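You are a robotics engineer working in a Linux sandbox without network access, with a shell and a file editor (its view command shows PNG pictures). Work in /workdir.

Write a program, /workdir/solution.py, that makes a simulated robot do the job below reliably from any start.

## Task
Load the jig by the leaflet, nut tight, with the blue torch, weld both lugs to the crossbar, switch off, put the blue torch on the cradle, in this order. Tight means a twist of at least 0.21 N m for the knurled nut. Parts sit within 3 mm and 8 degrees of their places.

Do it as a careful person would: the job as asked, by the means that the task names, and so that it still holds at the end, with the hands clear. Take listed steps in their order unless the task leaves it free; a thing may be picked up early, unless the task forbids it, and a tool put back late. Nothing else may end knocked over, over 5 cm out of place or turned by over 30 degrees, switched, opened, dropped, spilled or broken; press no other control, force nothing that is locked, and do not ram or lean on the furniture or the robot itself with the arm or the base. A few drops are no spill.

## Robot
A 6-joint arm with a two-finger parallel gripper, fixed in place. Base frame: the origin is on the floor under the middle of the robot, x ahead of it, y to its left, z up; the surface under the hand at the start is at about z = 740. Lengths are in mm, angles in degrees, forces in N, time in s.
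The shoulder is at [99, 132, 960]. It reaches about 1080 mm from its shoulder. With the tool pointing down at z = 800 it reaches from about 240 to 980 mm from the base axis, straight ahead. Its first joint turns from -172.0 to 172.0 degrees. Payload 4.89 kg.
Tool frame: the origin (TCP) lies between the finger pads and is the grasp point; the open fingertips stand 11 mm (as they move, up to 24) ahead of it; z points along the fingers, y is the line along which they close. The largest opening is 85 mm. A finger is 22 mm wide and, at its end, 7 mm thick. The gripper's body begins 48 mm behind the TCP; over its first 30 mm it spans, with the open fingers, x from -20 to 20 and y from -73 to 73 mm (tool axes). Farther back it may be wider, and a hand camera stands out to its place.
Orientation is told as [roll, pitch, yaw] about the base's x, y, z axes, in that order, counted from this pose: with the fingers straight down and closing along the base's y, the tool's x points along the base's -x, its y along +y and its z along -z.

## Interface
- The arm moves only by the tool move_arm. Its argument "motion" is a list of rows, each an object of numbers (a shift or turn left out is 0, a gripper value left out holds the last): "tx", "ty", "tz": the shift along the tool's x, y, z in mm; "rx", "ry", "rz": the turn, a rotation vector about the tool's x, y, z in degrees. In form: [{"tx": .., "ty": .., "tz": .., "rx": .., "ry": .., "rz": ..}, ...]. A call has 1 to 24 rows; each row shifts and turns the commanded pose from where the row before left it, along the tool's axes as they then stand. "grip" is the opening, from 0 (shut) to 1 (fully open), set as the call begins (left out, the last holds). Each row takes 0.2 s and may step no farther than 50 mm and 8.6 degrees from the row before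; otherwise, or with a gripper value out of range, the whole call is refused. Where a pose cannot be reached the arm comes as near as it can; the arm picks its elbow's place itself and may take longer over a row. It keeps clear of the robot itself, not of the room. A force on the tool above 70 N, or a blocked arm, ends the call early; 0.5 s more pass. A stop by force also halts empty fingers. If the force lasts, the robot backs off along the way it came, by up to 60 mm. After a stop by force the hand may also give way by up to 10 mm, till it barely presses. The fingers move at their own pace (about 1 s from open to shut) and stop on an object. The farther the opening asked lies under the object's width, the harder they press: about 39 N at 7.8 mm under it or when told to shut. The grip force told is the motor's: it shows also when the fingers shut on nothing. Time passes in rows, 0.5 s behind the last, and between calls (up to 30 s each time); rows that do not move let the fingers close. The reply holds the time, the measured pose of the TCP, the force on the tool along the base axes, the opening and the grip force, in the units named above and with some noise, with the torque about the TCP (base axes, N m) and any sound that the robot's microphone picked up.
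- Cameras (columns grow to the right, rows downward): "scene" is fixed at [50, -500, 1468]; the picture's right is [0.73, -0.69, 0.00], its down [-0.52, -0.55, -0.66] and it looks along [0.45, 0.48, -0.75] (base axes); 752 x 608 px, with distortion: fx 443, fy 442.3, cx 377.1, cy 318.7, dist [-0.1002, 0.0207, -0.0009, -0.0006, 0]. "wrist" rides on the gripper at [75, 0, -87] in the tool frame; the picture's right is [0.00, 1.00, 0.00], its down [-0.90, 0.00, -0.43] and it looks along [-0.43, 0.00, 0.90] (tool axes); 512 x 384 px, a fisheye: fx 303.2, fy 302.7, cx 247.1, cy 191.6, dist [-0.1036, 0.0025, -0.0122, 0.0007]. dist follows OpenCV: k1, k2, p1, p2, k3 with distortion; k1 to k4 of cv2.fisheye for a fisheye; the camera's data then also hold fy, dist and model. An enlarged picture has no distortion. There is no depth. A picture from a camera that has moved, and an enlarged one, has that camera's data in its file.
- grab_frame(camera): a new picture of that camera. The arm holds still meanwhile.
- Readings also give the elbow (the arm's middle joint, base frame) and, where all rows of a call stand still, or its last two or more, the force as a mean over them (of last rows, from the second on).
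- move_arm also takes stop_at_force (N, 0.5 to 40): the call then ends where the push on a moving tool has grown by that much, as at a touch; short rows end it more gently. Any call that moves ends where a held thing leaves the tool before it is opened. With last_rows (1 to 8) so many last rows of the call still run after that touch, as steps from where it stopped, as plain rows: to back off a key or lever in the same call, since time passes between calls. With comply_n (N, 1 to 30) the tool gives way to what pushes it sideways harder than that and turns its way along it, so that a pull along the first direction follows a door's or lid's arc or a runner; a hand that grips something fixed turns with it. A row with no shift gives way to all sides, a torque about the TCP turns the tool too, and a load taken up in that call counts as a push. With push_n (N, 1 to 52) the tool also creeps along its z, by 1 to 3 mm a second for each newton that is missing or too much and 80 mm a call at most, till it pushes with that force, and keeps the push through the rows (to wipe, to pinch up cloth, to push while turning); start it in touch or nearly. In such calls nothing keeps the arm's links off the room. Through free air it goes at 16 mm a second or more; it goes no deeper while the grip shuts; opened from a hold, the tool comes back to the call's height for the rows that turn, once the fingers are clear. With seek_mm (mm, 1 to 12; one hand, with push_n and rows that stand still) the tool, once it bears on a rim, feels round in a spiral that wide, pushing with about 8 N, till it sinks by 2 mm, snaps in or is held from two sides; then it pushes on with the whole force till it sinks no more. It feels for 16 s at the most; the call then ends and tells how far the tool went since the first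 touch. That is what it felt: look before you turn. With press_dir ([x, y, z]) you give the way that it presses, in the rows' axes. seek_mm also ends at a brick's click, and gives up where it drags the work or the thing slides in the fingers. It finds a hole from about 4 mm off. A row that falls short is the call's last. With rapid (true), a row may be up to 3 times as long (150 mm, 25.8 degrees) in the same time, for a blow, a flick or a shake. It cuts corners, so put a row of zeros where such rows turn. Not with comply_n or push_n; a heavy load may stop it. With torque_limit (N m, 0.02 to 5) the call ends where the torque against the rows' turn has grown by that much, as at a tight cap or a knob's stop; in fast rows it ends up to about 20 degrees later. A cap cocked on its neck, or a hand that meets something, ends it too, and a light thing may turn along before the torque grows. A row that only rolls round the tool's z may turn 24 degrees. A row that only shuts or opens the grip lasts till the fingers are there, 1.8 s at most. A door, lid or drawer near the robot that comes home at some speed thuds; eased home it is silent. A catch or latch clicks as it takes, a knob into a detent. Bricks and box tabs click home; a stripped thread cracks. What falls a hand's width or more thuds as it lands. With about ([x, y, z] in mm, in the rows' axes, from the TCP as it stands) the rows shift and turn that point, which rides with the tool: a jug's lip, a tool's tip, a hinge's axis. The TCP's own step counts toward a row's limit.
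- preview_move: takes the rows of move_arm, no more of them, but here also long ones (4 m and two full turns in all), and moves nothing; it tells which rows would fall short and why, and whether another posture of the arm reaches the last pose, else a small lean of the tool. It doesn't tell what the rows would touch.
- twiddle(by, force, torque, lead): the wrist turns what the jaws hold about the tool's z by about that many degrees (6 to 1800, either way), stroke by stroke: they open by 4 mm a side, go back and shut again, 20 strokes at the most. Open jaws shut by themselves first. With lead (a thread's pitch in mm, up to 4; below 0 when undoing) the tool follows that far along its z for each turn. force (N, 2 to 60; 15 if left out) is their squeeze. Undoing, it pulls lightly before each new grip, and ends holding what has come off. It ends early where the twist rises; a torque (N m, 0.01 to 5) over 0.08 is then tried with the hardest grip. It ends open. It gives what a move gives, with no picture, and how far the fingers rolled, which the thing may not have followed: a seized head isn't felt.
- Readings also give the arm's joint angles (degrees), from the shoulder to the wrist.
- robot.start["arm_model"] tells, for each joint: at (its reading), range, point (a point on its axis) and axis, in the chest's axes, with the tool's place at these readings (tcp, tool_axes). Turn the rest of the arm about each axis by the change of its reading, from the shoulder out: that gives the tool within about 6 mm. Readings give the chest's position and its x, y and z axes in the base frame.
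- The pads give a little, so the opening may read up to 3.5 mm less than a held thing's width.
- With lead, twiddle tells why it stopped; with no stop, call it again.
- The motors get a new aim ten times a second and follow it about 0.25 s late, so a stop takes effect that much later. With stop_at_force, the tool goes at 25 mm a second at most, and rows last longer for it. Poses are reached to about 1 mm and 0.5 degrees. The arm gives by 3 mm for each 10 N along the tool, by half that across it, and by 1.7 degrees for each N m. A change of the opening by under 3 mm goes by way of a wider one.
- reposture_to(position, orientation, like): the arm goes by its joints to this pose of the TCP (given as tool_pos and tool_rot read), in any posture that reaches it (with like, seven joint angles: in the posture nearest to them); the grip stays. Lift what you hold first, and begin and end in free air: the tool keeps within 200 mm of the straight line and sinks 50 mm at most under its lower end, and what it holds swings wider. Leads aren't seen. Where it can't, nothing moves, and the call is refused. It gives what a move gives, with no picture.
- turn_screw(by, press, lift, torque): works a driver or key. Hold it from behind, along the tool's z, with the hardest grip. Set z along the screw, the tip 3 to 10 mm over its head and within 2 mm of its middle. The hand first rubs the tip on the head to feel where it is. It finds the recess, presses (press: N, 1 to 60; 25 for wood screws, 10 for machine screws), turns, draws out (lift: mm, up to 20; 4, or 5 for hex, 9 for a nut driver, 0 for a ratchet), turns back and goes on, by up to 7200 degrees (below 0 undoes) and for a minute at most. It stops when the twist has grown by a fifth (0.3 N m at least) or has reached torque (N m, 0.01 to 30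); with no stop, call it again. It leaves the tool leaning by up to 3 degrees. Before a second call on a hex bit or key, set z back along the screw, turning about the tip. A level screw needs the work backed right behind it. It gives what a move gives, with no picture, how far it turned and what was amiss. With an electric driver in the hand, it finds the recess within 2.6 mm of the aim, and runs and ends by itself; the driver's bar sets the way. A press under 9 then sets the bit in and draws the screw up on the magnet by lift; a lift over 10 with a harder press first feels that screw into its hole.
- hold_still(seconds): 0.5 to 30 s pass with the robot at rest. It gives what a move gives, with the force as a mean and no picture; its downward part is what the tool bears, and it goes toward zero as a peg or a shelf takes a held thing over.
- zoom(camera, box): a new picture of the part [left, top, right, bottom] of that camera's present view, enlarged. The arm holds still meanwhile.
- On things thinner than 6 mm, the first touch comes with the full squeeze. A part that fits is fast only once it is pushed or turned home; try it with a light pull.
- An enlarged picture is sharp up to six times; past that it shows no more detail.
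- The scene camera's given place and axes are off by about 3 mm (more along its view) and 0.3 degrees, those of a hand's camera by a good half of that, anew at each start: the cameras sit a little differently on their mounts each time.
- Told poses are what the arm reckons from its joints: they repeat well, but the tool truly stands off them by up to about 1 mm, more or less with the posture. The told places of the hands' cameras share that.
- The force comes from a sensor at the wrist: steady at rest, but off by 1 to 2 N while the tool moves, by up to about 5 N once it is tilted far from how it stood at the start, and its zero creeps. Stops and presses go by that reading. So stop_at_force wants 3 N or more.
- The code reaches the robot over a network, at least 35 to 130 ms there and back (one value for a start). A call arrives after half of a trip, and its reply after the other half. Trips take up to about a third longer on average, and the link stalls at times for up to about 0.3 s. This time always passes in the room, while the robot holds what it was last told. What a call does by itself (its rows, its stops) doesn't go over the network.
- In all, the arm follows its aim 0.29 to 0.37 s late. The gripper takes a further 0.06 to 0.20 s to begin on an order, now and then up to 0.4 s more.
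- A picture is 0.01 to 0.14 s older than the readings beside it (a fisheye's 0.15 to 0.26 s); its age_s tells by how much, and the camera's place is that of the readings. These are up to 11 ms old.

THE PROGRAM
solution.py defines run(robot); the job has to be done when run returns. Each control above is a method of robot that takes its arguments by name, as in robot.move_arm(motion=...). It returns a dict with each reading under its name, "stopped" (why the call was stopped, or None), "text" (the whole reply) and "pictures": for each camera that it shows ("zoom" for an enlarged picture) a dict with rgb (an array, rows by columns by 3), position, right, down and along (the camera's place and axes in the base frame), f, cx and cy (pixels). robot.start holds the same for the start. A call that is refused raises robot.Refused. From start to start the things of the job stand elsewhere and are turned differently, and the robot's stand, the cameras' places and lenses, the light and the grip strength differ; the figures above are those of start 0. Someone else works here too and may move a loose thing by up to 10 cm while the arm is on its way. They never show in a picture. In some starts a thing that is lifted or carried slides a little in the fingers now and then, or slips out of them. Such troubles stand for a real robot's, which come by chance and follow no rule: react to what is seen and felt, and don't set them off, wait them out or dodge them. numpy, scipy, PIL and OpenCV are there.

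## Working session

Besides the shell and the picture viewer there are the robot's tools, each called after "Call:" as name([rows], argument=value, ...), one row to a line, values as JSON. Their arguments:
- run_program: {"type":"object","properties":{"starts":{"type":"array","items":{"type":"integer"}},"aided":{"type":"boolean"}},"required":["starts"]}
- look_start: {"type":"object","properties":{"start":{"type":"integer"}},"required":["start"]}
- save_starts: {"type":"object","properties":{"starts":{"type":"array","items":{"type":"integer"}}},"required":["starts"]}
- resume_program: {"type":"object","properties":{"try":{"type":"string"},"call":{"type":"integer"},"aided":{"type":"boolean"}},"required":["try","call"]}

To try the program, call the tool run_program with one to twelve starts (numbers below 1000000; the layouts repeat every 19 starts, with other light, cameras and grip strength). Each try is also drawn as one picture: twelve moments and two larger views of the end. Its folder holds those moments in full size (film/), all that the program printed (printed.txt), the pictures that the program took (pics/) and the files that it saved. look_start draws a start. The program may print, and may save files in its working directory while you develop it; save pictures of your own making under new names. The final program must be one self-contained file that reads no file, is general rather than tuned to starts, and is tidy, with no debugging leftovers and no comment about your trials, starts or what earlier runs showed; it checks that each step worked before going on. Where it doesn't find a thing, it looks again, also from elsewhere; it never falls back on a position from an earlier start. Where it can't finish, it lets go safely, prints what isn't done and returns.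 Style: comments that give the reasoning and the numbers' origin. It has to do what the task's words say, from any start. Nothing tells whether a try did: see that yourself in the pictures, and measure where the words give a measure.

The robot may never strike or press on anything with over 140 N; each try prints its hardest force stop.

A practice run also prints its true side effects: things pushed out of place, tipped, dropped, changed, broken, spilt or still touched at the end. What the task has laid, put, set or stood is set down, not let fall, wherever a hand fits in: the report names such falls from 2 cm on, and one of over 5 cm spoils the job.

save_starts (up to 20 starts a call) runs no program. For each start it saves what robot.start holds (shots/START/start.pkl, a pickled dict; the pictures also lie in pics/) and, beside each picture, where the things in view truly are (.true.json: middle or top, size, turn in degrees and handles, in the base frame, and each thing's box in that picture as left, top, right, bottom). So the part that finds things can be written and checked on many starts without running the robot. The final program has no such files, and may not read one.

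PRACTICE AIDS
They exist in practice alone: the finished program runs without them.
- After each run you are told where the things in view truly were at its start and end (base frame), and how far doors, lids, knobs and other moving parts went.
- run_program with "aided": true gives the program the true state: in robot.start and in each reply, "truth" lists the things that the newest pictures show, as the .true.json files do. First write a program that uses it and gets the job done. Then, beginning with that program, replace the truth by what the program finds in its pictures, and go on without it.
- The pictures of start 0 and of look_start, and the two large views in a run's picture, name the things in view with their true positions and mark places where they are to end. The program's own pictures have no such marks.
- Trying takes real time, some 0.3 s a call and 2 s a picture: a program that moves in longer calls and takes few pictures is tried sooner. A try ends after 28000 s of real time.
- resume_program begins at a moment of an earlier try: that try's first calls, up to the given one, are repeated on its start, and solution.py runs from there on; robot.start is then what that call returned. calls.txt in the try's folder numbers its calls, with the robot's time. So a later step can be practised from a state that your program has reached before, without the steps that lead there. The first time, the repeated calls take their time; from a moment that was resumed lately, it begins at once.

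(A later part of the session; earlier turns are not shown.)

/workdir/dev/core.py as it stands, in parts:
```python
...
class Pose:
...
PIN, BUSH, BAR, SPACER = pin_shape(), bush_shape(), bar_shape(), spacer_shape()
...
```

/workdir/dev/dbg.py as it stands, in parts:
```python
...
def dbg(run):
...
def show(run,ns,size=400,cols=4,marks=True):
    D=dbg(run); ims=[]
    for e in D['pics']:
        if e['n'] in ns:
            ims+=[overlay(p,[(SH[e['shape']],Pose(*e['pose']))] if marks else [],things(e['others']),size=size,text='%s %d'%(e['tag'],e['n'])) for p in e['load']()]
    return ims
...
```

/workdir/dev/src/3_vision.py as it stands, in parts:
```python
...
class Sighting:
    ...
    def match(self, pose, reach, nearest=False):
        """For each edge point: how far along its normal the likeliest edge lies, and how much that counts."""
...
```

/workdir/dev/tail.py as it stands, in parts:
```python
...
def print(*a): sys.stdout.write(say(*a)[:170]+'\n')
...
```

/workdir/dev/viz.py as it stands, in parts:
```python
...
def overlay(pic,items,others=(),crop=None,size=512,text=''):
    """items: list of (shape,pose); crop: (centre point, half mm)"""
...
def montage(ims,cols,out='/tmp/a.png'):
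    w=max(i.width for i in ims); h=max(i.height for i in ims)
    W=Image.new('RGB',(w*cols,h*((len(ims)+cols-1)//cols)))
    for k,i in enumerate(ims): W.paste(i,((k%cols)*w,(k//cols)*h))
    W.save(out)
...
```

```bash
cd /workdir; cat > dev/stats.py <<'E'
import sys,glob,re,numpy as np,collections
H=collections.defaultdict(list)
for f in sorted(sum((glob.glob('/workdir/runs/%s_*/log.txt'%r) for r in sys.argv[1:]),[])):
    L=open(f).read().split('\n'); name=f.split('/')[-2]; n=0
    for k,l in enumerate(L):
        m=re.match(r'\[\d+ t\d+\] (hand|seat) (\w+) \[(.*?)\] \[(.*?)\] (.*)',l)
        if m:
            v=np.array((m[3]+' '+m[4]+' '+m[5]).split(),float); H[m[1],m[2]].append(v)
            if m[1]=='hand' and (np.abs(v[:3]).max()>2 or np.abs(v[3:6]).max()>2.5 or v[6]<.65): print(name,l)
            if m[1]=='hand': n=0
        m=re.match(r'\[\d+ t\d+\] exam (\w+) .* (\S+)$',l)
        if m: H['exam',m[1]].append(np.array([float(m[2])]))
        if "'stop_at_force': 8}" in l:
            n+=1
            if n>1: print(name,'retry',l[:60])
        if 'ease left' in l or 'Once more' in l or (' cal ' in l and float(l.split()[-1])<.88): print(name,l[:150])
for k in sorted(H):
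    a=np.array(H[k]); print(*k,len(a),'score %.2f..%.2f'%(a[:,-1].min(),np.median(a[:,-1])),*(['mean',a[:,:6].mean(0).round(1),'max',np.abs(a[:,:6]).max(0)] if a.shape[1]>1 else []))
E
python3 dev/stats.py 011
```

```text
011_start38 [39 t81] Once more: the pin slipped out of the fingers
011_start38 [167 t311] hand crossbar [-0.0 -0.1 3.3] [-0.0 -0.0 0.1] 0.72
011_start38 retry   #253 t462 move 8 {'stop_at_force': 8} J[-43.5 -33.3 51.3] 
011_start38 retry   #257 t466 move 8 {'stop_at_force': 8} J[-44.6 -33.2 51.1] 
011_start38 retry   #261 t470 move 8 {'stop_at_force': 8} J[-45.1 -35.0 48.1] 
011_start38 retry   #265 t476 move 8 {'stop_at_force': 8} J[-44.8 -35.1 40.9] 
011_start38 [394 t859] hand torch [-1.8 0.0 4.9] [-0.3 3.9 0.4] 0.74
011_start40 [136 t264] hand crossbar [0.4 0.3 2.6] [0.0 0.4 -0.2] 0.67
011_start41 [137 t294] hand crossbar [2.9 0.1 6.0] [-0.0 3.8 -0.2] 0.69
011_start41 [142 t309] ease left -1.3
011_start41 [264 t555] ease left 0.7
011_start53 [95 t192] ease left 1.2
011_start55 [137 t280] hand crossbar [0.4 -0.1 3.3] [0.0 0.1 0.2] 0.74
011_start55 [255 t520] Once more: the strap slipped out of the fingers
011_start55 [308 t624] Once more: the nut has been moved
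exam bush 18 score 0.65..0.82
exam crossbar 9 score 0.54..0.65
exam lug 18 score 0.83..0.90
exam nut 10 score 0.81..0.89
exam pin 23 score 0.62..0.83
exam spacer 18 score 0.81..0.96
exam strap 10 score 0.87..0.93
hand bush 18 score 0.83..0.92 mean [-0.2  0.2  0.1  0.   0.   0. ] max [0.5 0.5 1.8 0.3 0.3 0.1]
hand crossbar 9 score 0.66..0.71 mean [ 0.5  0.1  2.3  0.   0.3 -0. ] max [2.9 0.3 6.  0.  3.8 0.2]
hand lug 19 score 0.75..0.80 mean [-0.   0.1  0.5 -0.  -0.   0.1] max [0.8 0.3 1.6 0.1 0.8 0.2]
hand nut 9 score 0.94..0.98 mean [-0.8  0.1  1.  -0.1  0.   0. ] max [1.3 0.3 1.7 0.2 0.5 0.2]
hand pin 20 score 0.76..0.94 mean [-0.3  0.1  0.1  0.   0.2  0. ] max [0.9 0.5 0.7 0.2 0.5 0.3]
hand spacer 18 score 0.94..0.99 mean [-0.1  0.1  0.3  0.  -0.5  0. ] max [0.6 0.5 0.6 0.1 0.7 0. ]
hand strap 9 score 0.91..0.94 mean [ 0.5  0.1 -0.7  0.   0.1  0. ] max [0.9 0.3 1.2 0.  0.2 0.3]
hand torch 36 score 0.71..0.78 mean [-0.1  0.1  0.2  0.1  0.3  0. ] max [1.8 0.4 4.9 0.3 3.9 0.4]
seat bush 18 score 0.81..0.89 mean [ 0.1  0.1 -0.7 -0.   0.1  0. ] max [0.7 0.7 1.3 0.5 0.5 0. ]
seat crossbar 9 score 0.62..0.70 mean [ 0.2  0.1 -0.7 -0.4 -0.6 -0. ] max [1.1 0.5 1.3 0.6 0.8 0.5]
seat lug 18 score 0.74..0.84 mean [ 0.2 -0.6 -0.4 -0.2  0.5 -0.2] max [0.9 1.1 1.  0.5 0.7 0.8]
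seat nut 18 score 0.77..0.89 mean [ 0.1  0.1  0.1 -0.   0.2  0. ] max [0.4 0.3 0.8 0.6 0.8 0. ]
seat pin 18 score 0.77..0.83 mean [ 0.   0.1 -0.2  0.   0.   0. ] max [0.7 0.7 0.9 0.2 0.3 0. ]
seat spacer 18 score 0.93..0.96 mean [ 0.1  0.1 -0.9  0.2  0.1  0. ] max [1.1 0.4 1.6 0.7 0.4 0. ]
seat strap 9 score 0.88..0.92 mean [ 0.2 -0.3 -0.   0.   0.4  0.1] max [0.9 0.9 0.7 0.9 0.9 0.5]
```

```bash
cd /workdir; f(){ sed -n "/$2/,/$3/p" runs/$1/log.txt | grep -v -E "zoom|'grip': 1.0" | sed -E "s/'stop_at_force'/f/; s/stopped in row ([0-9]+): (.{25}).*/STOP \1 \2/; s/ +/ /g" | cut -c1-190; echo; }; f 011_start38 '\[24[0-9] t[0-9]*\] hand lug' 'seat lug'; f 011_start41 'plan crossbar' 'seat crossbar';  f 011_start41 'hand strap' 'seat strap'; f 011_start53 '\[9[01] t[0-9]*\] hand bush' 'seat bush'
```

```text
[246 t452] hand lug [-0.3 -0.1 0.8] [-0.0 0.8 0.0] 0.88
 #247 t455 move 9 {f: 6} J[-44.9 -35.4 54.8] rot[-0.3 -1.4 -90.6] F[0.1 -1.0 -0.9] T[0.14, 0.02, 0.01] op44.0 g25 
 #248 t456 move 1 J[-44.5 -33.5 54.4] rot[-0.3 -1.4 -90.6] F[-0.3 -1.0 -1.4] T[0.13, -0.07, 0.02] op44.0 g25 
 #249 t458 move 8 {f: 8} J[-44.8 -34.2 50.0] rot[0.2 -2.0 -90.2] F[-0.4 -3.1 -1.0] T[0.08, -0.04, 0.01] op44.0 g25 STOP 6 the force on the tool cha
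 #250 t458 move 1 {f: 15.0} J[-45.2 -33.2 53.4] rot[-0.2 -1.5 -90.2] F[0.1 -3.1 -2.3] T[0.11, 0.01, -0.05] op44.0 g25 
 #251 t459 move 1 {f: 6} J[-43.9 -35.8 54.5] rot[-0.1 -1.0 -90.7] F[-0.1 -0.7 -1.5] T[0.1, -0.02, -0.01] op44.0 g24 
 #252 t460 move 1 J[-42.9 -33.3 54.1] rot[-0.4 -1.9 -90.4] F[-0.3 -2.4 -2.2] T[0.04, 0.01, -0.04] op44.0 g25 
 #253 t462 move 8 {f: 8} J[-43.5 -33.3 51.3] rot[-0.3 -2.0 -90.4] F[0.2 -1.6 0.3] T[0.09, 0.01, -0.02] op44.0 g25 STOP 5 the force on the tool cha
 #254 t463 move 1 {f: 15.0} J[-43.4 -33.1 53.8] rot[0.0 -1.1 -90.4] F[0.0 -3.0 -2.2] T[0.11, 0.02, -0.05] op44.0 g25 
 #255 t464 move 1 {f: 6} J[-44.8 -34.8 54.9] rot[-0.1 -1.6 -89.9] F[0.4 -0.7 -1.6] T[0.09, 0.07, 0.0] op44.0 g25 
 #256 t464 move 1 J[-45.2 -32.8 54.4] rot[-0.2 -1.7 -90.4] F[0.0 -4.9 -0.7] T[0.15, 0.05, 0.01] op44.0 g25 
 #257 t466 move 8 {f: 8} J[-44.6 -33.2 51.1] rot[-0.1 -1.7 -90.4] F[0.2 -2.2 0.6] T[0.08, 0.05, 0.03] op44.0 g25 STOP 5 the force on the tool cha
 #258 t467 move 1 {f: 15.0} J[-45.2 -32.7 53.8] rot[0.0 -1.3 -90.4] F[-0.1 -3.5 -1.7] T[0.04, 0.0, 0.01] op44.0 g25 
 #259 t468 move 1 {f: 6} J[-45.6 -34.5 54.7] rot[0.0 -1.2 -90.4] F[0.5 -1.1 -1.4] T[0.15, 0.08, -0.01] op44.0 g25 
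 #260 t469 move 1 J[-45.6 -33.6 54.0] rot[-0.1 -1.7 -90.4] F[0.6 -0.6 -1.5] T[0.09, 0.09, 0.01] op44.0 g24 
 #261 t470 move 8 {f: 8} J[-45.1 -35.0 48.1] rot[0.0 -1.8 -90.4] F[2.5 -4.9 -2.4] T[0.09, -0.03, 0.03] op44.0 g25 STOP 6 the force on the tool cha
 #262 t472 move 2 {f: 15.0} J[-45.6 -33.2 55.2] rot[-0.6 -1.7 -90.3] F[0.0 -2.7 -1.9] T[0.13, 0.06, 0.01] op44.0 g25 
 #263 t473 move 1 {f: 6} J[-44.4 -36.6 54.2] rot[0.0 -1.3 -90.3] F[0.0 -1.2 -1.5] T[0.17, 0.0, 0.01] op44.0 g25 
 #264 t474 move 1 J[-44.7 -34.8 54.0] rot[0.0 -1.3 -90.3] F[0.1 -0.8 -1.2] T[0.11, 0.02, 0.0] op44.0 g25 
 #265 t476 move 8 {f: 8} J[-44.8 -35.1 40.9] rot[-0.2 -1.8 -90.9] F[0.9 -4.8 0.3] T[0.07, -0.05, 0.01] op44.0 g25 
 #266 t478 move 1 {'grip': 0.61} J[-44.8 -35.1 40.9] rot[-0.2 -1.8 -90.9] F[-0.3 -0.9 0.2] T[0.13, -0.04, 0.01] op52.5 g0 
 #267 t479 move 4 {f: 15.0} J[-45.6 -33.8 55.9] rot[-0.2 -1.8 -90.9] F[0.2 -0.6 -0.5] T[0.09, 0.03, -0.01] op52.5 g0 
 #268 t483 move 7 {f: 15.0} J[-63.7 -54.0 111.0] rot[-0.2 -1.8 -90.9] F[0.4 -1.0 -0.6] T[0.13, 0.06, -0.02] op52.5 g0 
[272 t486] seat lug [0.0 -1.0 -0.4] [-0.4 0.4 -0.8] 0.74

[127 t274] plan crossbar c0.5 lean 10>9 op56 depth 55 [24.9 -0.0 26.3]
 #128 t277 move 5 {'grip': 0.66} J[-68.0 142.9 101.9] rot[0.1 -10.0 -47.3] F[-0.6 -0.2 -0.1] T[0.04, -0.09, 0.02] op56.4 g0 
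 #129 t280 move 7 {f: 6} J[-67.6 142.5 55.7] rot[0.1 -10.0 -47.3] F[-0.8 -0.1 0.7] T[0.04, -0.09, 0.04] op56.4 g0 
 #131 t282 move 1 J[-68.4 142.1 54.2] rot[0.5 -10.3 -46.8] F[-1.2 -0.5 1.0] T[0.09, -0.14, 0.04] op56.4 g0 
 #132 t284 move 6 {f: 6} J[-68.6 142.4 31.0] rot[0.5 -10.3 -47.3] F[-0.3 -0.2 0.9] T[0.05, -0.03, 0.04] op56.4 g0 
 #133 t285 move 1 {'grip': 0.0} J[-68.7 142.4 31.2] rot[0.5 -10.3 -47.3] F[-0.2 -0.1 1.7] T[0.13, 0.11, 0.05] op40.0 g23 
 #134 t288 move 7 {f: 15.0} J[-68.3 142.5 55.1] rot[0.5 -10.0 -47.3] F[-0.7 -0.3 -5.3] T[0.13, -0.02, 0.02] op40.0 g23 
 #135 t292 move 9 {f: 15.0} J[-67.8 142.3 137.1] rot[0.5 -10.0 -47.3] F[-0.3 0.0 -5.1] T[0.09, 0.05, 0.0] op40.0 g23 
 #136 t294 move 6 J[-25.3 0.2 135.8] rot[-0.1 -9.8 -45.3] F[-0.1 0.3 -4.7] T[0.06, 0.1, 0.0] op40.0 g23 
[137 t294] hand crossbar [2.9 0.1 6.0] [-0.0 3.8 -0.2] 0.69
 #138 t297 move 3 {f: 6} J[-25.8 0.5 116.3] rot[0.3 -13.8 -45.3] F[-0.1 0.3 -4.5] T[0.06, 0.09, 0.01] op40.0 g23 
 #139 t298 move 1 J[-25.4 0.5 115.2] rot[-0.1 -13.7 -45.2] F[-0.3 -0.3 -4.7] T[0.15, 0.08, 0.04] op40.0 g22 
 #140 t300 move 23 {f: 8} J[-24.6 0.3 101.7] rot[0.0 -13.6 -45.2] F[-0.9 0.6 -4.5] T[0.12, 0.06, 0.03] op40.0 g23 STOP 8 the force on the tool cha
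 #141 t306 move 24 {f: 16, 'comply_n': 2.5} J[-24.7 0.3 68.5] rot[-0.1 -13.7 -45.2] F[-1.4 0.0 -3.8] T[0.21, 0.03, 0.05] op40.0 g23 
 #142 t309 move 7 {f: 16, 'comply_n': 2.5} J[-24.2 0.3 56.6] rot[-0.1 -14.1 -45.2] F[-2.2 1.1 -1.2] T[-0.14, -0.28, 0.07] op40.0 g23 
[142 t309] ease left -1.3
 #143 t311 move 1 {'grip': 0.56} J[-23.9 0.3 55.9] rot[-0.1 -13.3 -45.2] F[-0.1 0.2 0.5] T[-0.02, 0.0, 0.0] op47.6 g0 
 #144 t312 move 4 {f: 15.0} J[-24.3 0.2 75.3] rot[-0.1 -13.3 -45.2] F[-0.6 -0.5 -0.2] T[0.08, -0.09, 0.03] op47.6 g0 
 #145 t315 move 4 {f: 15.0} J[-24.5 0.3 112.9] rot[-0.1 -13.3 -45.2] F[0.1 -0.2 -0.1] T[0.03, 0.01, 0.0] op47.6 g0 
[149 t319] seat crossbar [1.1 -0.0 -0.3] [-0.3 -0.6 -0.3] 0.71

[260 t546] hand strap [0.8 -0.0 -0.8] [0.0 0.1 0.0] 0.94
 #261 t548 move 2 {f: 6} J[-0.2 37.0 100.9] rot[ 0.2 -0.1 -135.1] F[0.0 0.2 -0.4] T[-0.01, 0.02, 0.01] op24.0 g23 
 #262 t549 move 1 J[0.3 37.9 100.6] rot[-0.2 0.3 -135.1] F[0.0 -0.2 -0.7] T[0.03, 0.0, 0.02] op24.0 g23 
 #263 t553 move 18 {f: 8} J[0.5 37.2 72.4] rot[-0.1 -0.1 -135.1] F[3.5 4.3 -0.7] T[0.04, -0.03, 0.02] op24.0 g23 STOP 17 the force on the tool cha
 #264 t555 move 5 {f: 16, 'comply_n': 2.5} J[0.8 37.3 68.4] rot[ 0.0 -0.2 -135.1] F[2.7 4.6 5.6] T[0.01, -0.04, 0.01] op24.0 g23 
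[264 t555] ease left 0.7
 #265 t558 move 1 {'grip': 0.38} J[0.9 37.4 68.4] rot[-0.1 -0.2 -135.1] F[-0.1 0.2 0.7] T[-0.01, -0.01, 0.02] op31.6 g0 
 #266 t559 move 4 {f: 15.0} J[0.5 35.6 85.8] rot[-0.1 -0.2 -135.1] F[0.0 0.5 0.6] T[-0.05, 0.01, -0.01] op31.6 g0 
 #267 t561 move 3 {f: 15.0} J[0.5 35.5 113.0] rot[-0.1 -0.2 -135.1] F[-0.3 -0.1 0.2] T[0.03, -0.05, -0.01] op31.6 g0 
[271 t566] seat strap [0.9 -0.8 0.2] [-0.2 0.9 0.4] 0.92
```

```bash
cd /workdir; python3 - <<'E'
import sys; sys.path.insert(0,'/workdir/dev')
from dbg import *
ims=show('011_start41',[137],500)+show('011_start55',[137],500)
D=dbg('011_start41'); e=[e for e in D['pics'] if e['tag']=='exam' and e['shape']=='crossbar'][0]
ims+=[overlay(e['load']()[0],[(BAR,Pose(*e['pose']))],size=500)]
D=dbg('011_start38'); ims+=show('011_start38',[e['n'] for e in D['pics'] if e['tag']=='hand' and e['shape']=='lug'][-2:]+[394],500)
montage(ims,3)
E
```

```text
(no output)
```

View /tmp/a.png

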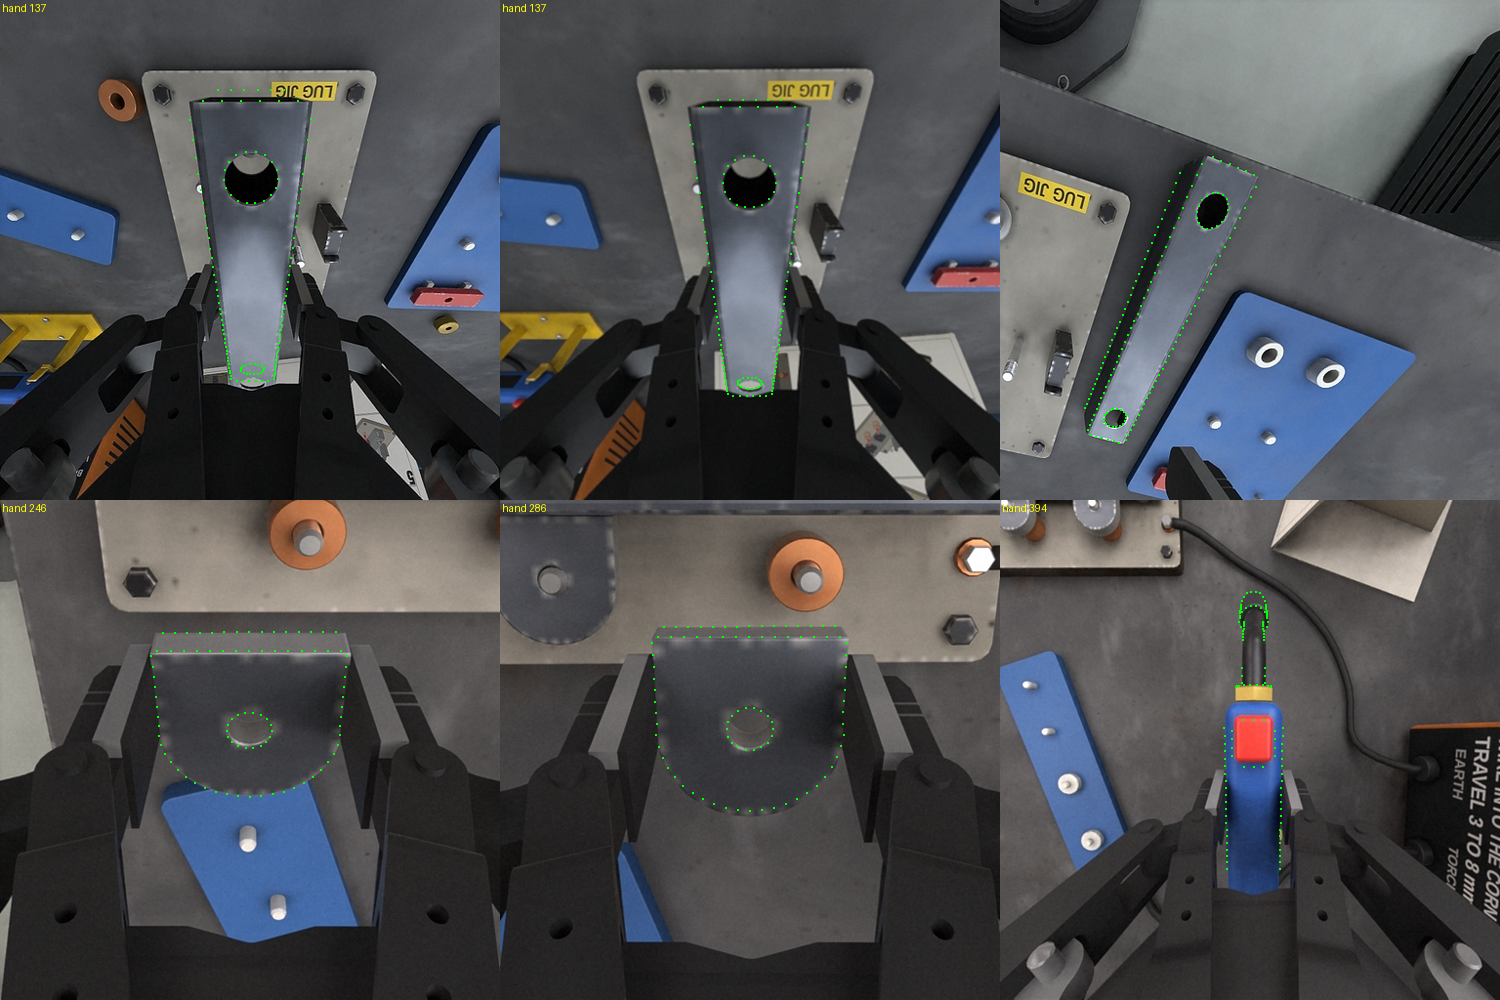

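```bash
cd /workdir && wc -l dev/src/*.py && cat dev/src/1_geometry.py dev/src/2_shapes.py
```

```text
  217 dev/src/1_geometry.py
  211 dev/src/2_shapes.py
  182 dev/src/3_vision.py
  263 dev/src/4_search.py
  111 dev/src/5_arm.py
  189 dev/src/6_plan.py
  495 dev/src/7_job.py
 1668 total
"""Load the lug jig, tighten the nut, weld both lugs, switch the torch off and put it on its cradle.

Every thing has a small 3-D model. Its edges are fitted to pictures of the hand camera to tell where it is,
and its solids tell which grips and ways are clear. Lengths are in mm, angles in degrees, forces in N.
Sizes of things were measured in calibrated close-up pictures; those of the robot come from its data sheet.
"""
import collections
import functools
import itertools
import math

import cv2
import numpy as np
from scipy.spatial.transform import Rotation

X, Y, Z = np.eye(3)
TABLE = 740.0


class GiveUp(Exception):
    """The job can't be taken further."""


# ---------------------------------------------------------------- geometry

def vec(*numbers):
    return np.array(numbers, float)


def norm(v):
    return float(np.linalg.norm(v))


def unit(v):
    return v / (np.linalg.norm(v, axis=-1, keepdims=True) + 1e-12)


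def turn(vector):
    """Rotation matrix of a rotation vector in degrees."""
    return cv2.Rodrigues(np.radians(np.asarray(vector, float)))[0]


def turn_of(R):
    return np.degrees(Rotation.from_matrix(R).as_rotvec())


def angle(a, b):
    return math.degrees(math.atan2(norm(np.cross(a, b)), a @ b))


def swing(a, b):
    """The shortest rotation that takes direction a to direction b."""
    return turn(unit(np.cross(a, b)) * angle(a, b))


def heading(v):
    return math.degrees(math.atan2(v[1], v[0]))


def wrap(degrees):
    return (degrees + 180) % 360 - 180


def grid(xs, ys, zs):
    return np.array(list(itertools.product(xs, ys, zs)), float)


def tool_down(yaw, pitch=0.0):
    """Fingers down; the camera side faces yaw + 180. A positive pitch lifts the camera side."""
    return turn(Z * yaw) @ np.diag([-1.0, 1.0, -1.0]) @ turn(Y * pitch)


class Pose:
    def __init__(self, p=(0, 0, 0), R=np.eye(3)):
        self.p, self.R = np.array(p, float), R

    def __call__(self, points):
        return np.asarray(points, float) @ self.R.T + self.p

    def __matmul__(self, other):
        return Pose(self(other.p), self.R @ other.R)

    @property
    def inverse(self):
        return Pose(-self.R.T @ self.p, self.R.T)

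    @property
    def axis(self):
        return self.R[:, 2]

    def shifted(self, by):
        return Pose(self.p + by, self.R)


class Shape:
    """Solids and edges of one rigid thing, in its own frame."""

    def __init__(self, name="", spacing=2.0):
        self.name, self.spacing = name, spacing
        self.spots = []  # points on the surface with the colour that they show
        self.solids = np.zeros((0, 16))  # centre, axes, half sizes, corner radius
        self.rods = []  # cylinders whose outline counts as an edge
        self.points = np.zeros((0, 3))
        self.tangents = np.zeros((0, 3))

    def block(self, centre, half, radius=0.0, R=np.eye(3)):
        self.solids = np.vstack([self.solids, np.r_[centre, R.ravel(), half, radius]])
        return self

    def rod(self, a, b, radius, outline=False):
        a, b = vec(*a), vec(*b)
        if outline:
            self.rods.append((a, b, radius))
        return self.block((a + b) / 2, (radius, radius, norm(b - a) / 2), radius, swing(Z, b - a))

    def post(self, x, y, low, high, radius, outline=False):
        return self.rod((x, y, low), (x, y, high), radius, outline)

    def _edge(self, points, tangents):
        self.points = np.vstack([self.points, points])
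        self.tangents = np.vstack([self.tangents, tangents])
        return self

    def _stations(self, length, least):
        n = max(least, round(length / self.spacing))
        return (np.arange(n)[:, None] + 0.5) / n

    def line(self, *corners):
        for a, b in zip(np.array(corners, float), np.array(corners, float)[1:]):
            t = self._stations(norm(b - a), 2)
            self._edge(a + t * (b - a), unit(b - a) + 0 * t)
        return self

    def circle(self, centre, radius, first=0, sweep=360, R=np.eye(3)):
        a = np.radians(first + sweep * self._stations(math.radians(sweep) * radius, sweep // 20))
        x, y = R[:, 0], R[:, 1]
        return self._edge(centre + radius * (np.cos(a) * x + np.sin(a) * y), np.cos(a) * y - np.sin(a) * x)

    def frame(self, centre, hx, hy, corner=0.0):
        """The straight stretches of a level rectangle."""
        for side in (1, -1):
            self.line(centre + vec(corner - hx, side * hy, 0), centre + vec(hx - corner, side * hy, 0))
            self.line(centre + vec(side * hx, corner - hy, 0), centre + vec(side * hx, hy - corner, 0))
        return self

    def paint(self, colour, points):
        self.spots += [(colour, vec(*point)) for point in points]
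        return self

    @property
    def radius(self):
        return float(np.linalg.norm(self.points, axis=1).max())

    def bulk(self, spacing):
        """Points all through the solids."""
        points = []
        for row in self.solids:
            half, radius = row[12:15], row[15]
            q = grid(*(np.linspace(-h, h, math.ceil(2 * h / spacing) + 1) for h in half))
            core = np.clip(q[:, :2], radius - half[:2], half[:2] - radius)
            out = q[:, :2] - core
            q[:, :2] = core + unit(out) * np.minimum(np.linalg.norm(out, axis=1, keepdims=True), radius)
            points.append(q @ row[3:12].reshape(3, 3).T + row[:3])
        return np.vstack(points)

    def body(self):
        """Points all through the thing, but for a bore along its z."""
        points = self.bulk(10 if self.radius > 60 else 5)
        return points[np.hypot(points[:, 0], points[:, 1]) > 5.5]

    def edges(self, eye):
        """Points and directions of all edges, with the outlines that the rods show to an eye there."""
        points, tangents = [self.points], [self.tangents]
        for a, b, radius in self.rods:
            along = unit(b - a)
            out = eye - a - (eye - a) @ along * along
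            if norm(out) > max(2 * radius, 0.12 * norm(eye - a)):
                t, sine = self._stations(norm(b - a), 2), radius / norm(out)
                for side in (1, -1):
                    normal = sine * unit(out) + side * math.sqrt(1 - sine ** 2) * np.cross(along, unit(out))
                    points.append(a + t * (b - a) + radius * normal)
                    tangents.append(along + 0 * t)
        return np.vstack(points), np.vstack(tangents)


class Solids:
    """The solids of some (shape, pose) pairs in one frame."""

    def __init__(self, placed):
        rows = [np.zeros((0, 16))]
        for shape, pose in placed:
            s = shape.solids
            rows.append(np.c_[pose(s[:, :3]), (pose.R @ s[:, 3:12].reshape(-1, 3, 3)).reshape(-1, 9), s[:, 12:]])
        self.rows = np.vstack(rows)

    @staticmethod
    def _distances(rows, points):
        q = np.abs((points - rows[:, None, :3]) @ rows[:, 3:12].reshape(-1, 3, 3)) - rows[:, None, 12:15]
        radius = rows[:, 15:]
        x, y, z = q[..., 0] + radius, q[..., 1] + radius, q[..., 2]
        side = np.hypot(np.maximum(x, 0), np.maximum(y, 0)) + np.minimum(np.maximum(x, y), 0) - radius
        return np.hypot(np.maximum(side, 0), np.maximum(z, 0)) + np.minimum(np.maximum(side, z), 0)

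    def distance(self, points, within=20.0):
        """Signed distance of each point from the nearest solid, told up to `within`."""
        points = np.atleast_2d(points)
        middle = (points.min(0) + points.max(0)) / 2
        reach = np.linalg.norm(points - middle, axis=1).max() + within
        near = self.rows[self._distances(self.rows, middle[None])[:, 0] < reach]
        return self._distances(near, points).min(0, initial=within)

    def hide(self, points, eye):
        """Which points are out of the eye's sight. The 3 mm steps are finer than the thinnest peg."""
        steps = np.arange(1.5, min(150, np.linalg.norm(eye - points, axis=1).min() - 5), 3)
        rays = points[:, None] + unit(eye - points)[:, None] * steps[:, None]
        return (self.distance(rays.reshape(-1, 3), 0).reshape(len(points), -1) < -0.2).any(1)


# ---------------------------------------------------------------- the hand

def fingertip(opening):
    """How far the fingertips stand ahead of the TCP: the fingers swing on links 57.5 long."""
    return math.sqrt(57.5 ** 2 - (opening / 2 - 5.7) ** 2) - 33


def finger_shape(opening):
    half, tip, fingers = opening / 2, fingertip(opening), Shape()
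    for side in (1, -1):
        fingers.block((0, side * (half + 3.5), tip - 5), (11, 3.5, 5))
        fingers.block((0, side * (half + 6.5), tip - 27.5), (11, 6.5, 17.5))
    return fingers


def palm_shape(opening):
    half, tip, palm = opening / 2, fingertip(opening), Shape().block((0, 0, -63), (20, 40, 15))
    for side in (1, -1):
        palm.block((0, side * (half + 17), tip - 58.5), (14, 17, 16.5))
        palm.block((0, side * (half + 10), tip - 58.5), (19.5, 10, 14))
    return palm


@functools.lru_cache(None)
def hand_points(opening):
    return np.vstack([finger_shape(opening).bulk(5.6), palm_shape(opening).bulk(10)])


# Balls (x, y, z, radius) round the gripper's body, the wrist and the camera with its bracket.
HAND_BALLS = np.array([(0, 0, -112, 44), (0, 0, -145, 46), (0, 0, -190, 50), (75, 0, -92, 33), (50, 0, -115, 25)])


# ---------------------------------------------------------------- the things

def ring(radius, z, count=8):
    return [turn(Z * 360 * k / count) @ vec(radius, 0, z) for k in range(count)]


def jig_shape():
    """Origin on the plate between the yellow rings; x away from the label, y toward the stud."""
    jig = Shape("jig", 4).block((0, 5, -8), (125, 90, 8), 8).frame(vec(0, 5, 0), 125, 90, 12)
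    for side in (1, -1):
        jig.circle(vec(85 * side, 0, 0), 11.3).circle(vec(85 * side, 0, 0), 5.9)
        jig.post(45 * side, -43.3, 0, 30, 5).post(112 * side, 80, 0, 6, 7.5).post(112 * side, -71, 0, 6, 7.5)
        jig.block((15.2 * side, 74, 50), (2.3, 7, 4))
    return jig.post(0, 38, 0, 76, 4).block((0, 74, 23), (17.5, 7, 23)).post(113, -40, 0, 10, 9)


def board_shape(name, hx, hy, pegs):
    board = Shape(name, 8).block((0, 0, -6), (hx, hy, 6), 8).frame(vec(0, 0, 0), hx, hy, 10)
    for x, y, radius, height in pegs:
        board.post(x, y, 0, height, radius)
    return board.paint("blue", grid(np.linspace(8 - hx, hx - 8, 6), (8 - hy, hy - 8), [0]))


def pin_board_shape():
    pegs = [(-15, -80, 12, 16), (50, -80, 12, 16), (-15, 0, 5.5, 13), (50, 0, 5.5, 13), (-60, 80, 3.5, 11)]
    board = board_shape("pin board", 95, 120, pegs)
    for x in (-15, 50):
        board.circle(vec(x, -80, 16), 11.7)
    return board.block((10, 80, 3.5), (4, 18, 3.5)).block((60, 80, 3.5), (4, 18, 3.5))


def lug_board_shape():
    board = board_shape("lug board", 142.5, 40, [(x, 0, 4.7, 13) for x in (-107.5, -47.5, 22.5, 102.5)])
    for x in (-107.5, -47.5):
        board.circle(vec(x, 0, 13), 4.3)
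    return board.post(22.5, 0, 0, 7, 12).post(102.5, 0, 0, 7, 12)


def leaflet_shape():
    """A card 420 wide that leans back on a strut; the origin is the middle of its lower edge."""
    up = unit(vec(0, 193, 265))
    leaflet = Shape("leaflet", 8).line(*grid((-210, 210), [0], [1]))
    for x in (-210, 210):
        leaflet.line(vec(x, 0, 0), vec(x, 0, 0) + 80 * up)
    leaflet.block(164 * up + vec(0, 2, -2), (210, 2, 164), R=swing(Z, up)).block((0, 160, 100), (210, 10, 100))
    leaflet.block(82 * up + vec(0, 22, -16), (210, 25, 82), R=swing(Z, up)).block((0, 100, 0), (210, 95, 7))
    return leaflet.paint("shiny", grid(np.linspace(-200, 200, 6), [0], [0]) + 8 * up)


WIRE_TIP = vec(157.5, 0, -78)
NOZZLE = turn(Y * 50) @ X
BUTTON = vec(46, 0, 25)


def torch_shape():
    """Origin in the middle of the handle; x toward the nozzle, z toward the button."""
    torch = Shape("torch", 4).block((0, 0, 0), (16, 15, 65), 8, turn(Y * 90))
    for _, y, z in grid([0], (-7, 7), (-8, 8)):
        torch.rods.append((vec(-54, y, z), vec(54, y, z), 8))
    torch.block(BUTTON - 5 * Z, (10.5, 9.5, 4)).frame(BUTTON - 1.5 * Z, 10.8, 9.8, 3)
    torch.rod((65, 0, 0), (73.5, 0, 0), 9).circle(vec(73.5, 0, 0), 9.5, R=turn(Y * 90))
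    torch.rod((73.5, 0, 0), (85, 0, 0), 6, True).rod((85, 0, 0), (94, 0, -2), 5.5)
    for back, front, radius in ((92, 62, 6), (62, 32, 9), (16, 8, 2.3)):
        torch.rod(WIRE_TIP - back * NOZZLE, WIRE_TIP - front * NOZZLE, radius, True)
    for back in (62, 32):
        torch.circle(WIRE_TIP - back * NOZZLE, 9, R=swing(Z, NOZZLE))
    torch.rod(WIRE_TIP - 32 * NOZZLE, WIRE_TIP - 16 * NOZZLE, 6).rod((-65, 0, 0), (-105, 0, 0), 11)
    return torch.paint("blue", grid(range(-50, 30, 15), [0], [16])).paint("red", BUTTON + ring(5, 0, 4))


def cradle_shape():
    """In the frame of the torch that rests on it, with the welder behind."""
    cradle = Shape("cradle").block((0, 0, -93.5), (75, 36, 1.5))
    for x in (-50, 50):
        cradle.block((x, 0, -55), (6, 20, 39))
        for y in (-21.5, 21.5):
            cradle.block((x, y, -9), (5, 4.5, 8))
    return cradle.block((-45, -350, 70), (120, 160, 165))


class Part(Shape):
    """A part to be loaded. Its origin is its middle and z its bore.

    width: between the pads, which close along y. rests: the turns from upright in which it may be found.
    likes: the turns that leave it looking the same.
    """

    def __init__(self, name, count, width, rests=(), likes=(), round=False, spacing=2.0):
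        super().__init__(name, spacing)
        self.count, self.width, self.round = count, width, round
        self.flank = self.bites = self.full = None
        self.rests = [np.eye(3)] + [turn(r) for r in rests]
        self.likes = [np.eye(3)] + [turn(r) for r in likes]

    def gripped(self, flank, full, xs, zs):
        """flank: points that the pads can press on; `full` of them make a sure grip. The fingertips go to (x, z)."""
        self.flank, self.full, self.bites = flank, full, grid(xs, [0], zs)
        return self


def pin_shape():
    pin = Part("pin", 2, 12, rests=[X * 99.5], round=True)
    pin.post(0, 0, -34.5, -23, 6, True).post(0, 0, -23, -17, 15).post(0, 0, -17, 33.5, 6, True).post(0, 0, 33, 37.5, 4)
    pin.circle(Z * -17, 14.5).circle(Z * -22.5, 15).circle(Z * 37.5, 4).circle(Z * -37.5, 4.3)
    pin.gripped(grid([0], [0], range(-16, 34)), 28, [0], (5, -3, -9, 13))
    return pin.paint("grey", ring(10.5, -17) + [Z * 37.5]).paint("shiny", grid([0], [5.5], (-29, 0, 10, 20)))


def bush_shape():
    bush = Part("bush", 2, 19, rests=[X * 90], likes=[X * 180], round=True).post(0, 0, -24, 24, 9.5, True)
    for end in (25, -25):
        bush.circle(Z * end, 8.4).circle(Z * end, 6.3).circle(Z * end * 0.952, 9.5)
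    bush.gripped(grid([0], [0], range(-24, 24)), 25, [0], (-2, -9, 6, 13))
    return bush.paint("grey", ring(7.5, 25)).paint("shiny", grid([0], [9], (-15, 0, 15)))


def spacer_shape():
    spacer = Part("spacer", 2, 28, rests=[X * 30, X * 55, X * 90], likes=[X * 180], round=True)
    spacer.post(0, 0, -10, 10, 14, True)
    for end in (10, -10):
        spacer.circle(Z * end, 13.7).circle(Z * end, 5.6).paint("copper", ring(10, end))
    spacer.gripped(grid([0], [0], range(-10, 10)), 16, [0], (-6.5, -3, 0))
    return spacer.paint("copper", ring(14, 3))


def nut_shape():
    nut = Part("nut", 1, 30, rests=[X * 25, X * 50, X * 90], round=True)
    nut.post(0, 0, -4, 7, 15, True).post(0, 0, -8, 8, 10).circle(Z * 8, 13.8).circle(Z * 8, 4.3).circle(Z * -4, 15)
    nut.gripped(grid([0], [0], range(-4, 7)), 11, [0], (-4.5, -2, 0))
    return nut.paint("brass", ring(9, 8) + ring(15, 2))


def lug_shape():
    """Its flat side faces -x."""
    lug = Part("lug", 2, 44, likes=[X * 180], spacing=3).post(0, 0, -4, 4, 22).block((-11.5, 0, 0), (11.5, 22, 4))
    for z in (4, -4):
        lug.line((0, 22, z), (-23, 22, z), (-23, -22, z), (0, -22, z)).circle(Z * z, 22.3, -90, 180).circle(Z * z, 5.5)
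    lug.gripped(grid(range(-19, 0, 3), [0], np.arange(-3.5, 4)), 56, [-9], (-6, -2))
    return lug.paint("grey", ring(15, 4))


def strap_shape():
    strap = Part("strap", 1, 24, likes=[X * 180, Y * 180, Z * 180], spacing=3)
    strap.block((0, 0, 0), (42, 12, 5), 2)
    for z in (5, -5):
        strap.frame(Z * z, 41.7, 11.7, 3).circle(Z * z, 4.5).paint("red", grid((-32, -16, 16, 32), (-6, 6), [z]))
    strap.gripped(grid(range(-40, 41, 4), [0], np.arange(-4.5, 5)), 50, (0, 8, -8), (-7, -3))
    return strap.paint("red", grid((-32, -16, 16, 32), (-12, 12), [0]))


def bar_shape():
    bar = Part("crossbar", 1, 40, likes=[X * 180, Y * 180, Z * 180], spacing=6)
    bar.block((0, 0, 0), (110, 20, 20))
    for z in (20, -20):
        bar.frame(Z * z, 110, 19.6, 2).circle(vec(85, 0, z), 10.2).circle(vec(-85, 0, z), 10.2)
    bar.gripped(grid(range(-60, 61, 4), [0], range(-19, 20, 2)), 55, (0, 14, -14, 21, -21, 28, -28, 42, -42), (-4, 4))
    return bar.paint("grey", grid((-50, 0, 50), (-20, 0, 20), (0, 20)))


JIG, PIN_BOARD, LUG_BOARD, LEAFLET = jig_shape(), pin_board_shape(), lug_board_shape(), leaflet_shape()
TORCH, CRADLE, LEAD = torch_shape(), cradle_shape(), Shape("lead").rod((-105, 0, 0), (-240, 50, -85), 12)
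PIN, BUSH, BAR, SPACER = pin_shape(), bush_shape(), bar_shape(), spacer_shape()
LUG, STRAP, NUT = lug_shape(), strap_shape(), nut_shape()

PARTS = (BAR, STRAP, LUG, NUT, SPACER, PIN, BUSH)

# The leaflet's order. Each step: the part, its place in the jig, and how far it sinks once it is over its guide.
# The crossbar has 0.7 of play on the bushes and goes to the far side of it, to leave room for the lugs.
# The nut's place is where its thread meets the stud's.
Step = collections.namedtuple("Step", "part place depth")
STEPS = ([Step(PIN, Pose((u, 0, 23)), 14.5) for u in (-85, 85)]
         + [Step(BUSH, Pose((u, 0, 31)), 55) for u in (-85, 85)]
         + [Step(BAR, Pose((0, 0.3, 26)), 55)]
         + [Step(SPACER, Pose((u, -43.3, 10)), 30) for u in (-45, 45)]
         + [Step(LUG, Pose((u, -43.3, 24), turn(Z * -90)), 10) for u in (-45, 45)]
         + [Step(STRAP, Pose((0, 38, 51), turn(Z * 90)), 30)]
         + [Step(NUT, Pose((0, 38, 72)), 12)])
```

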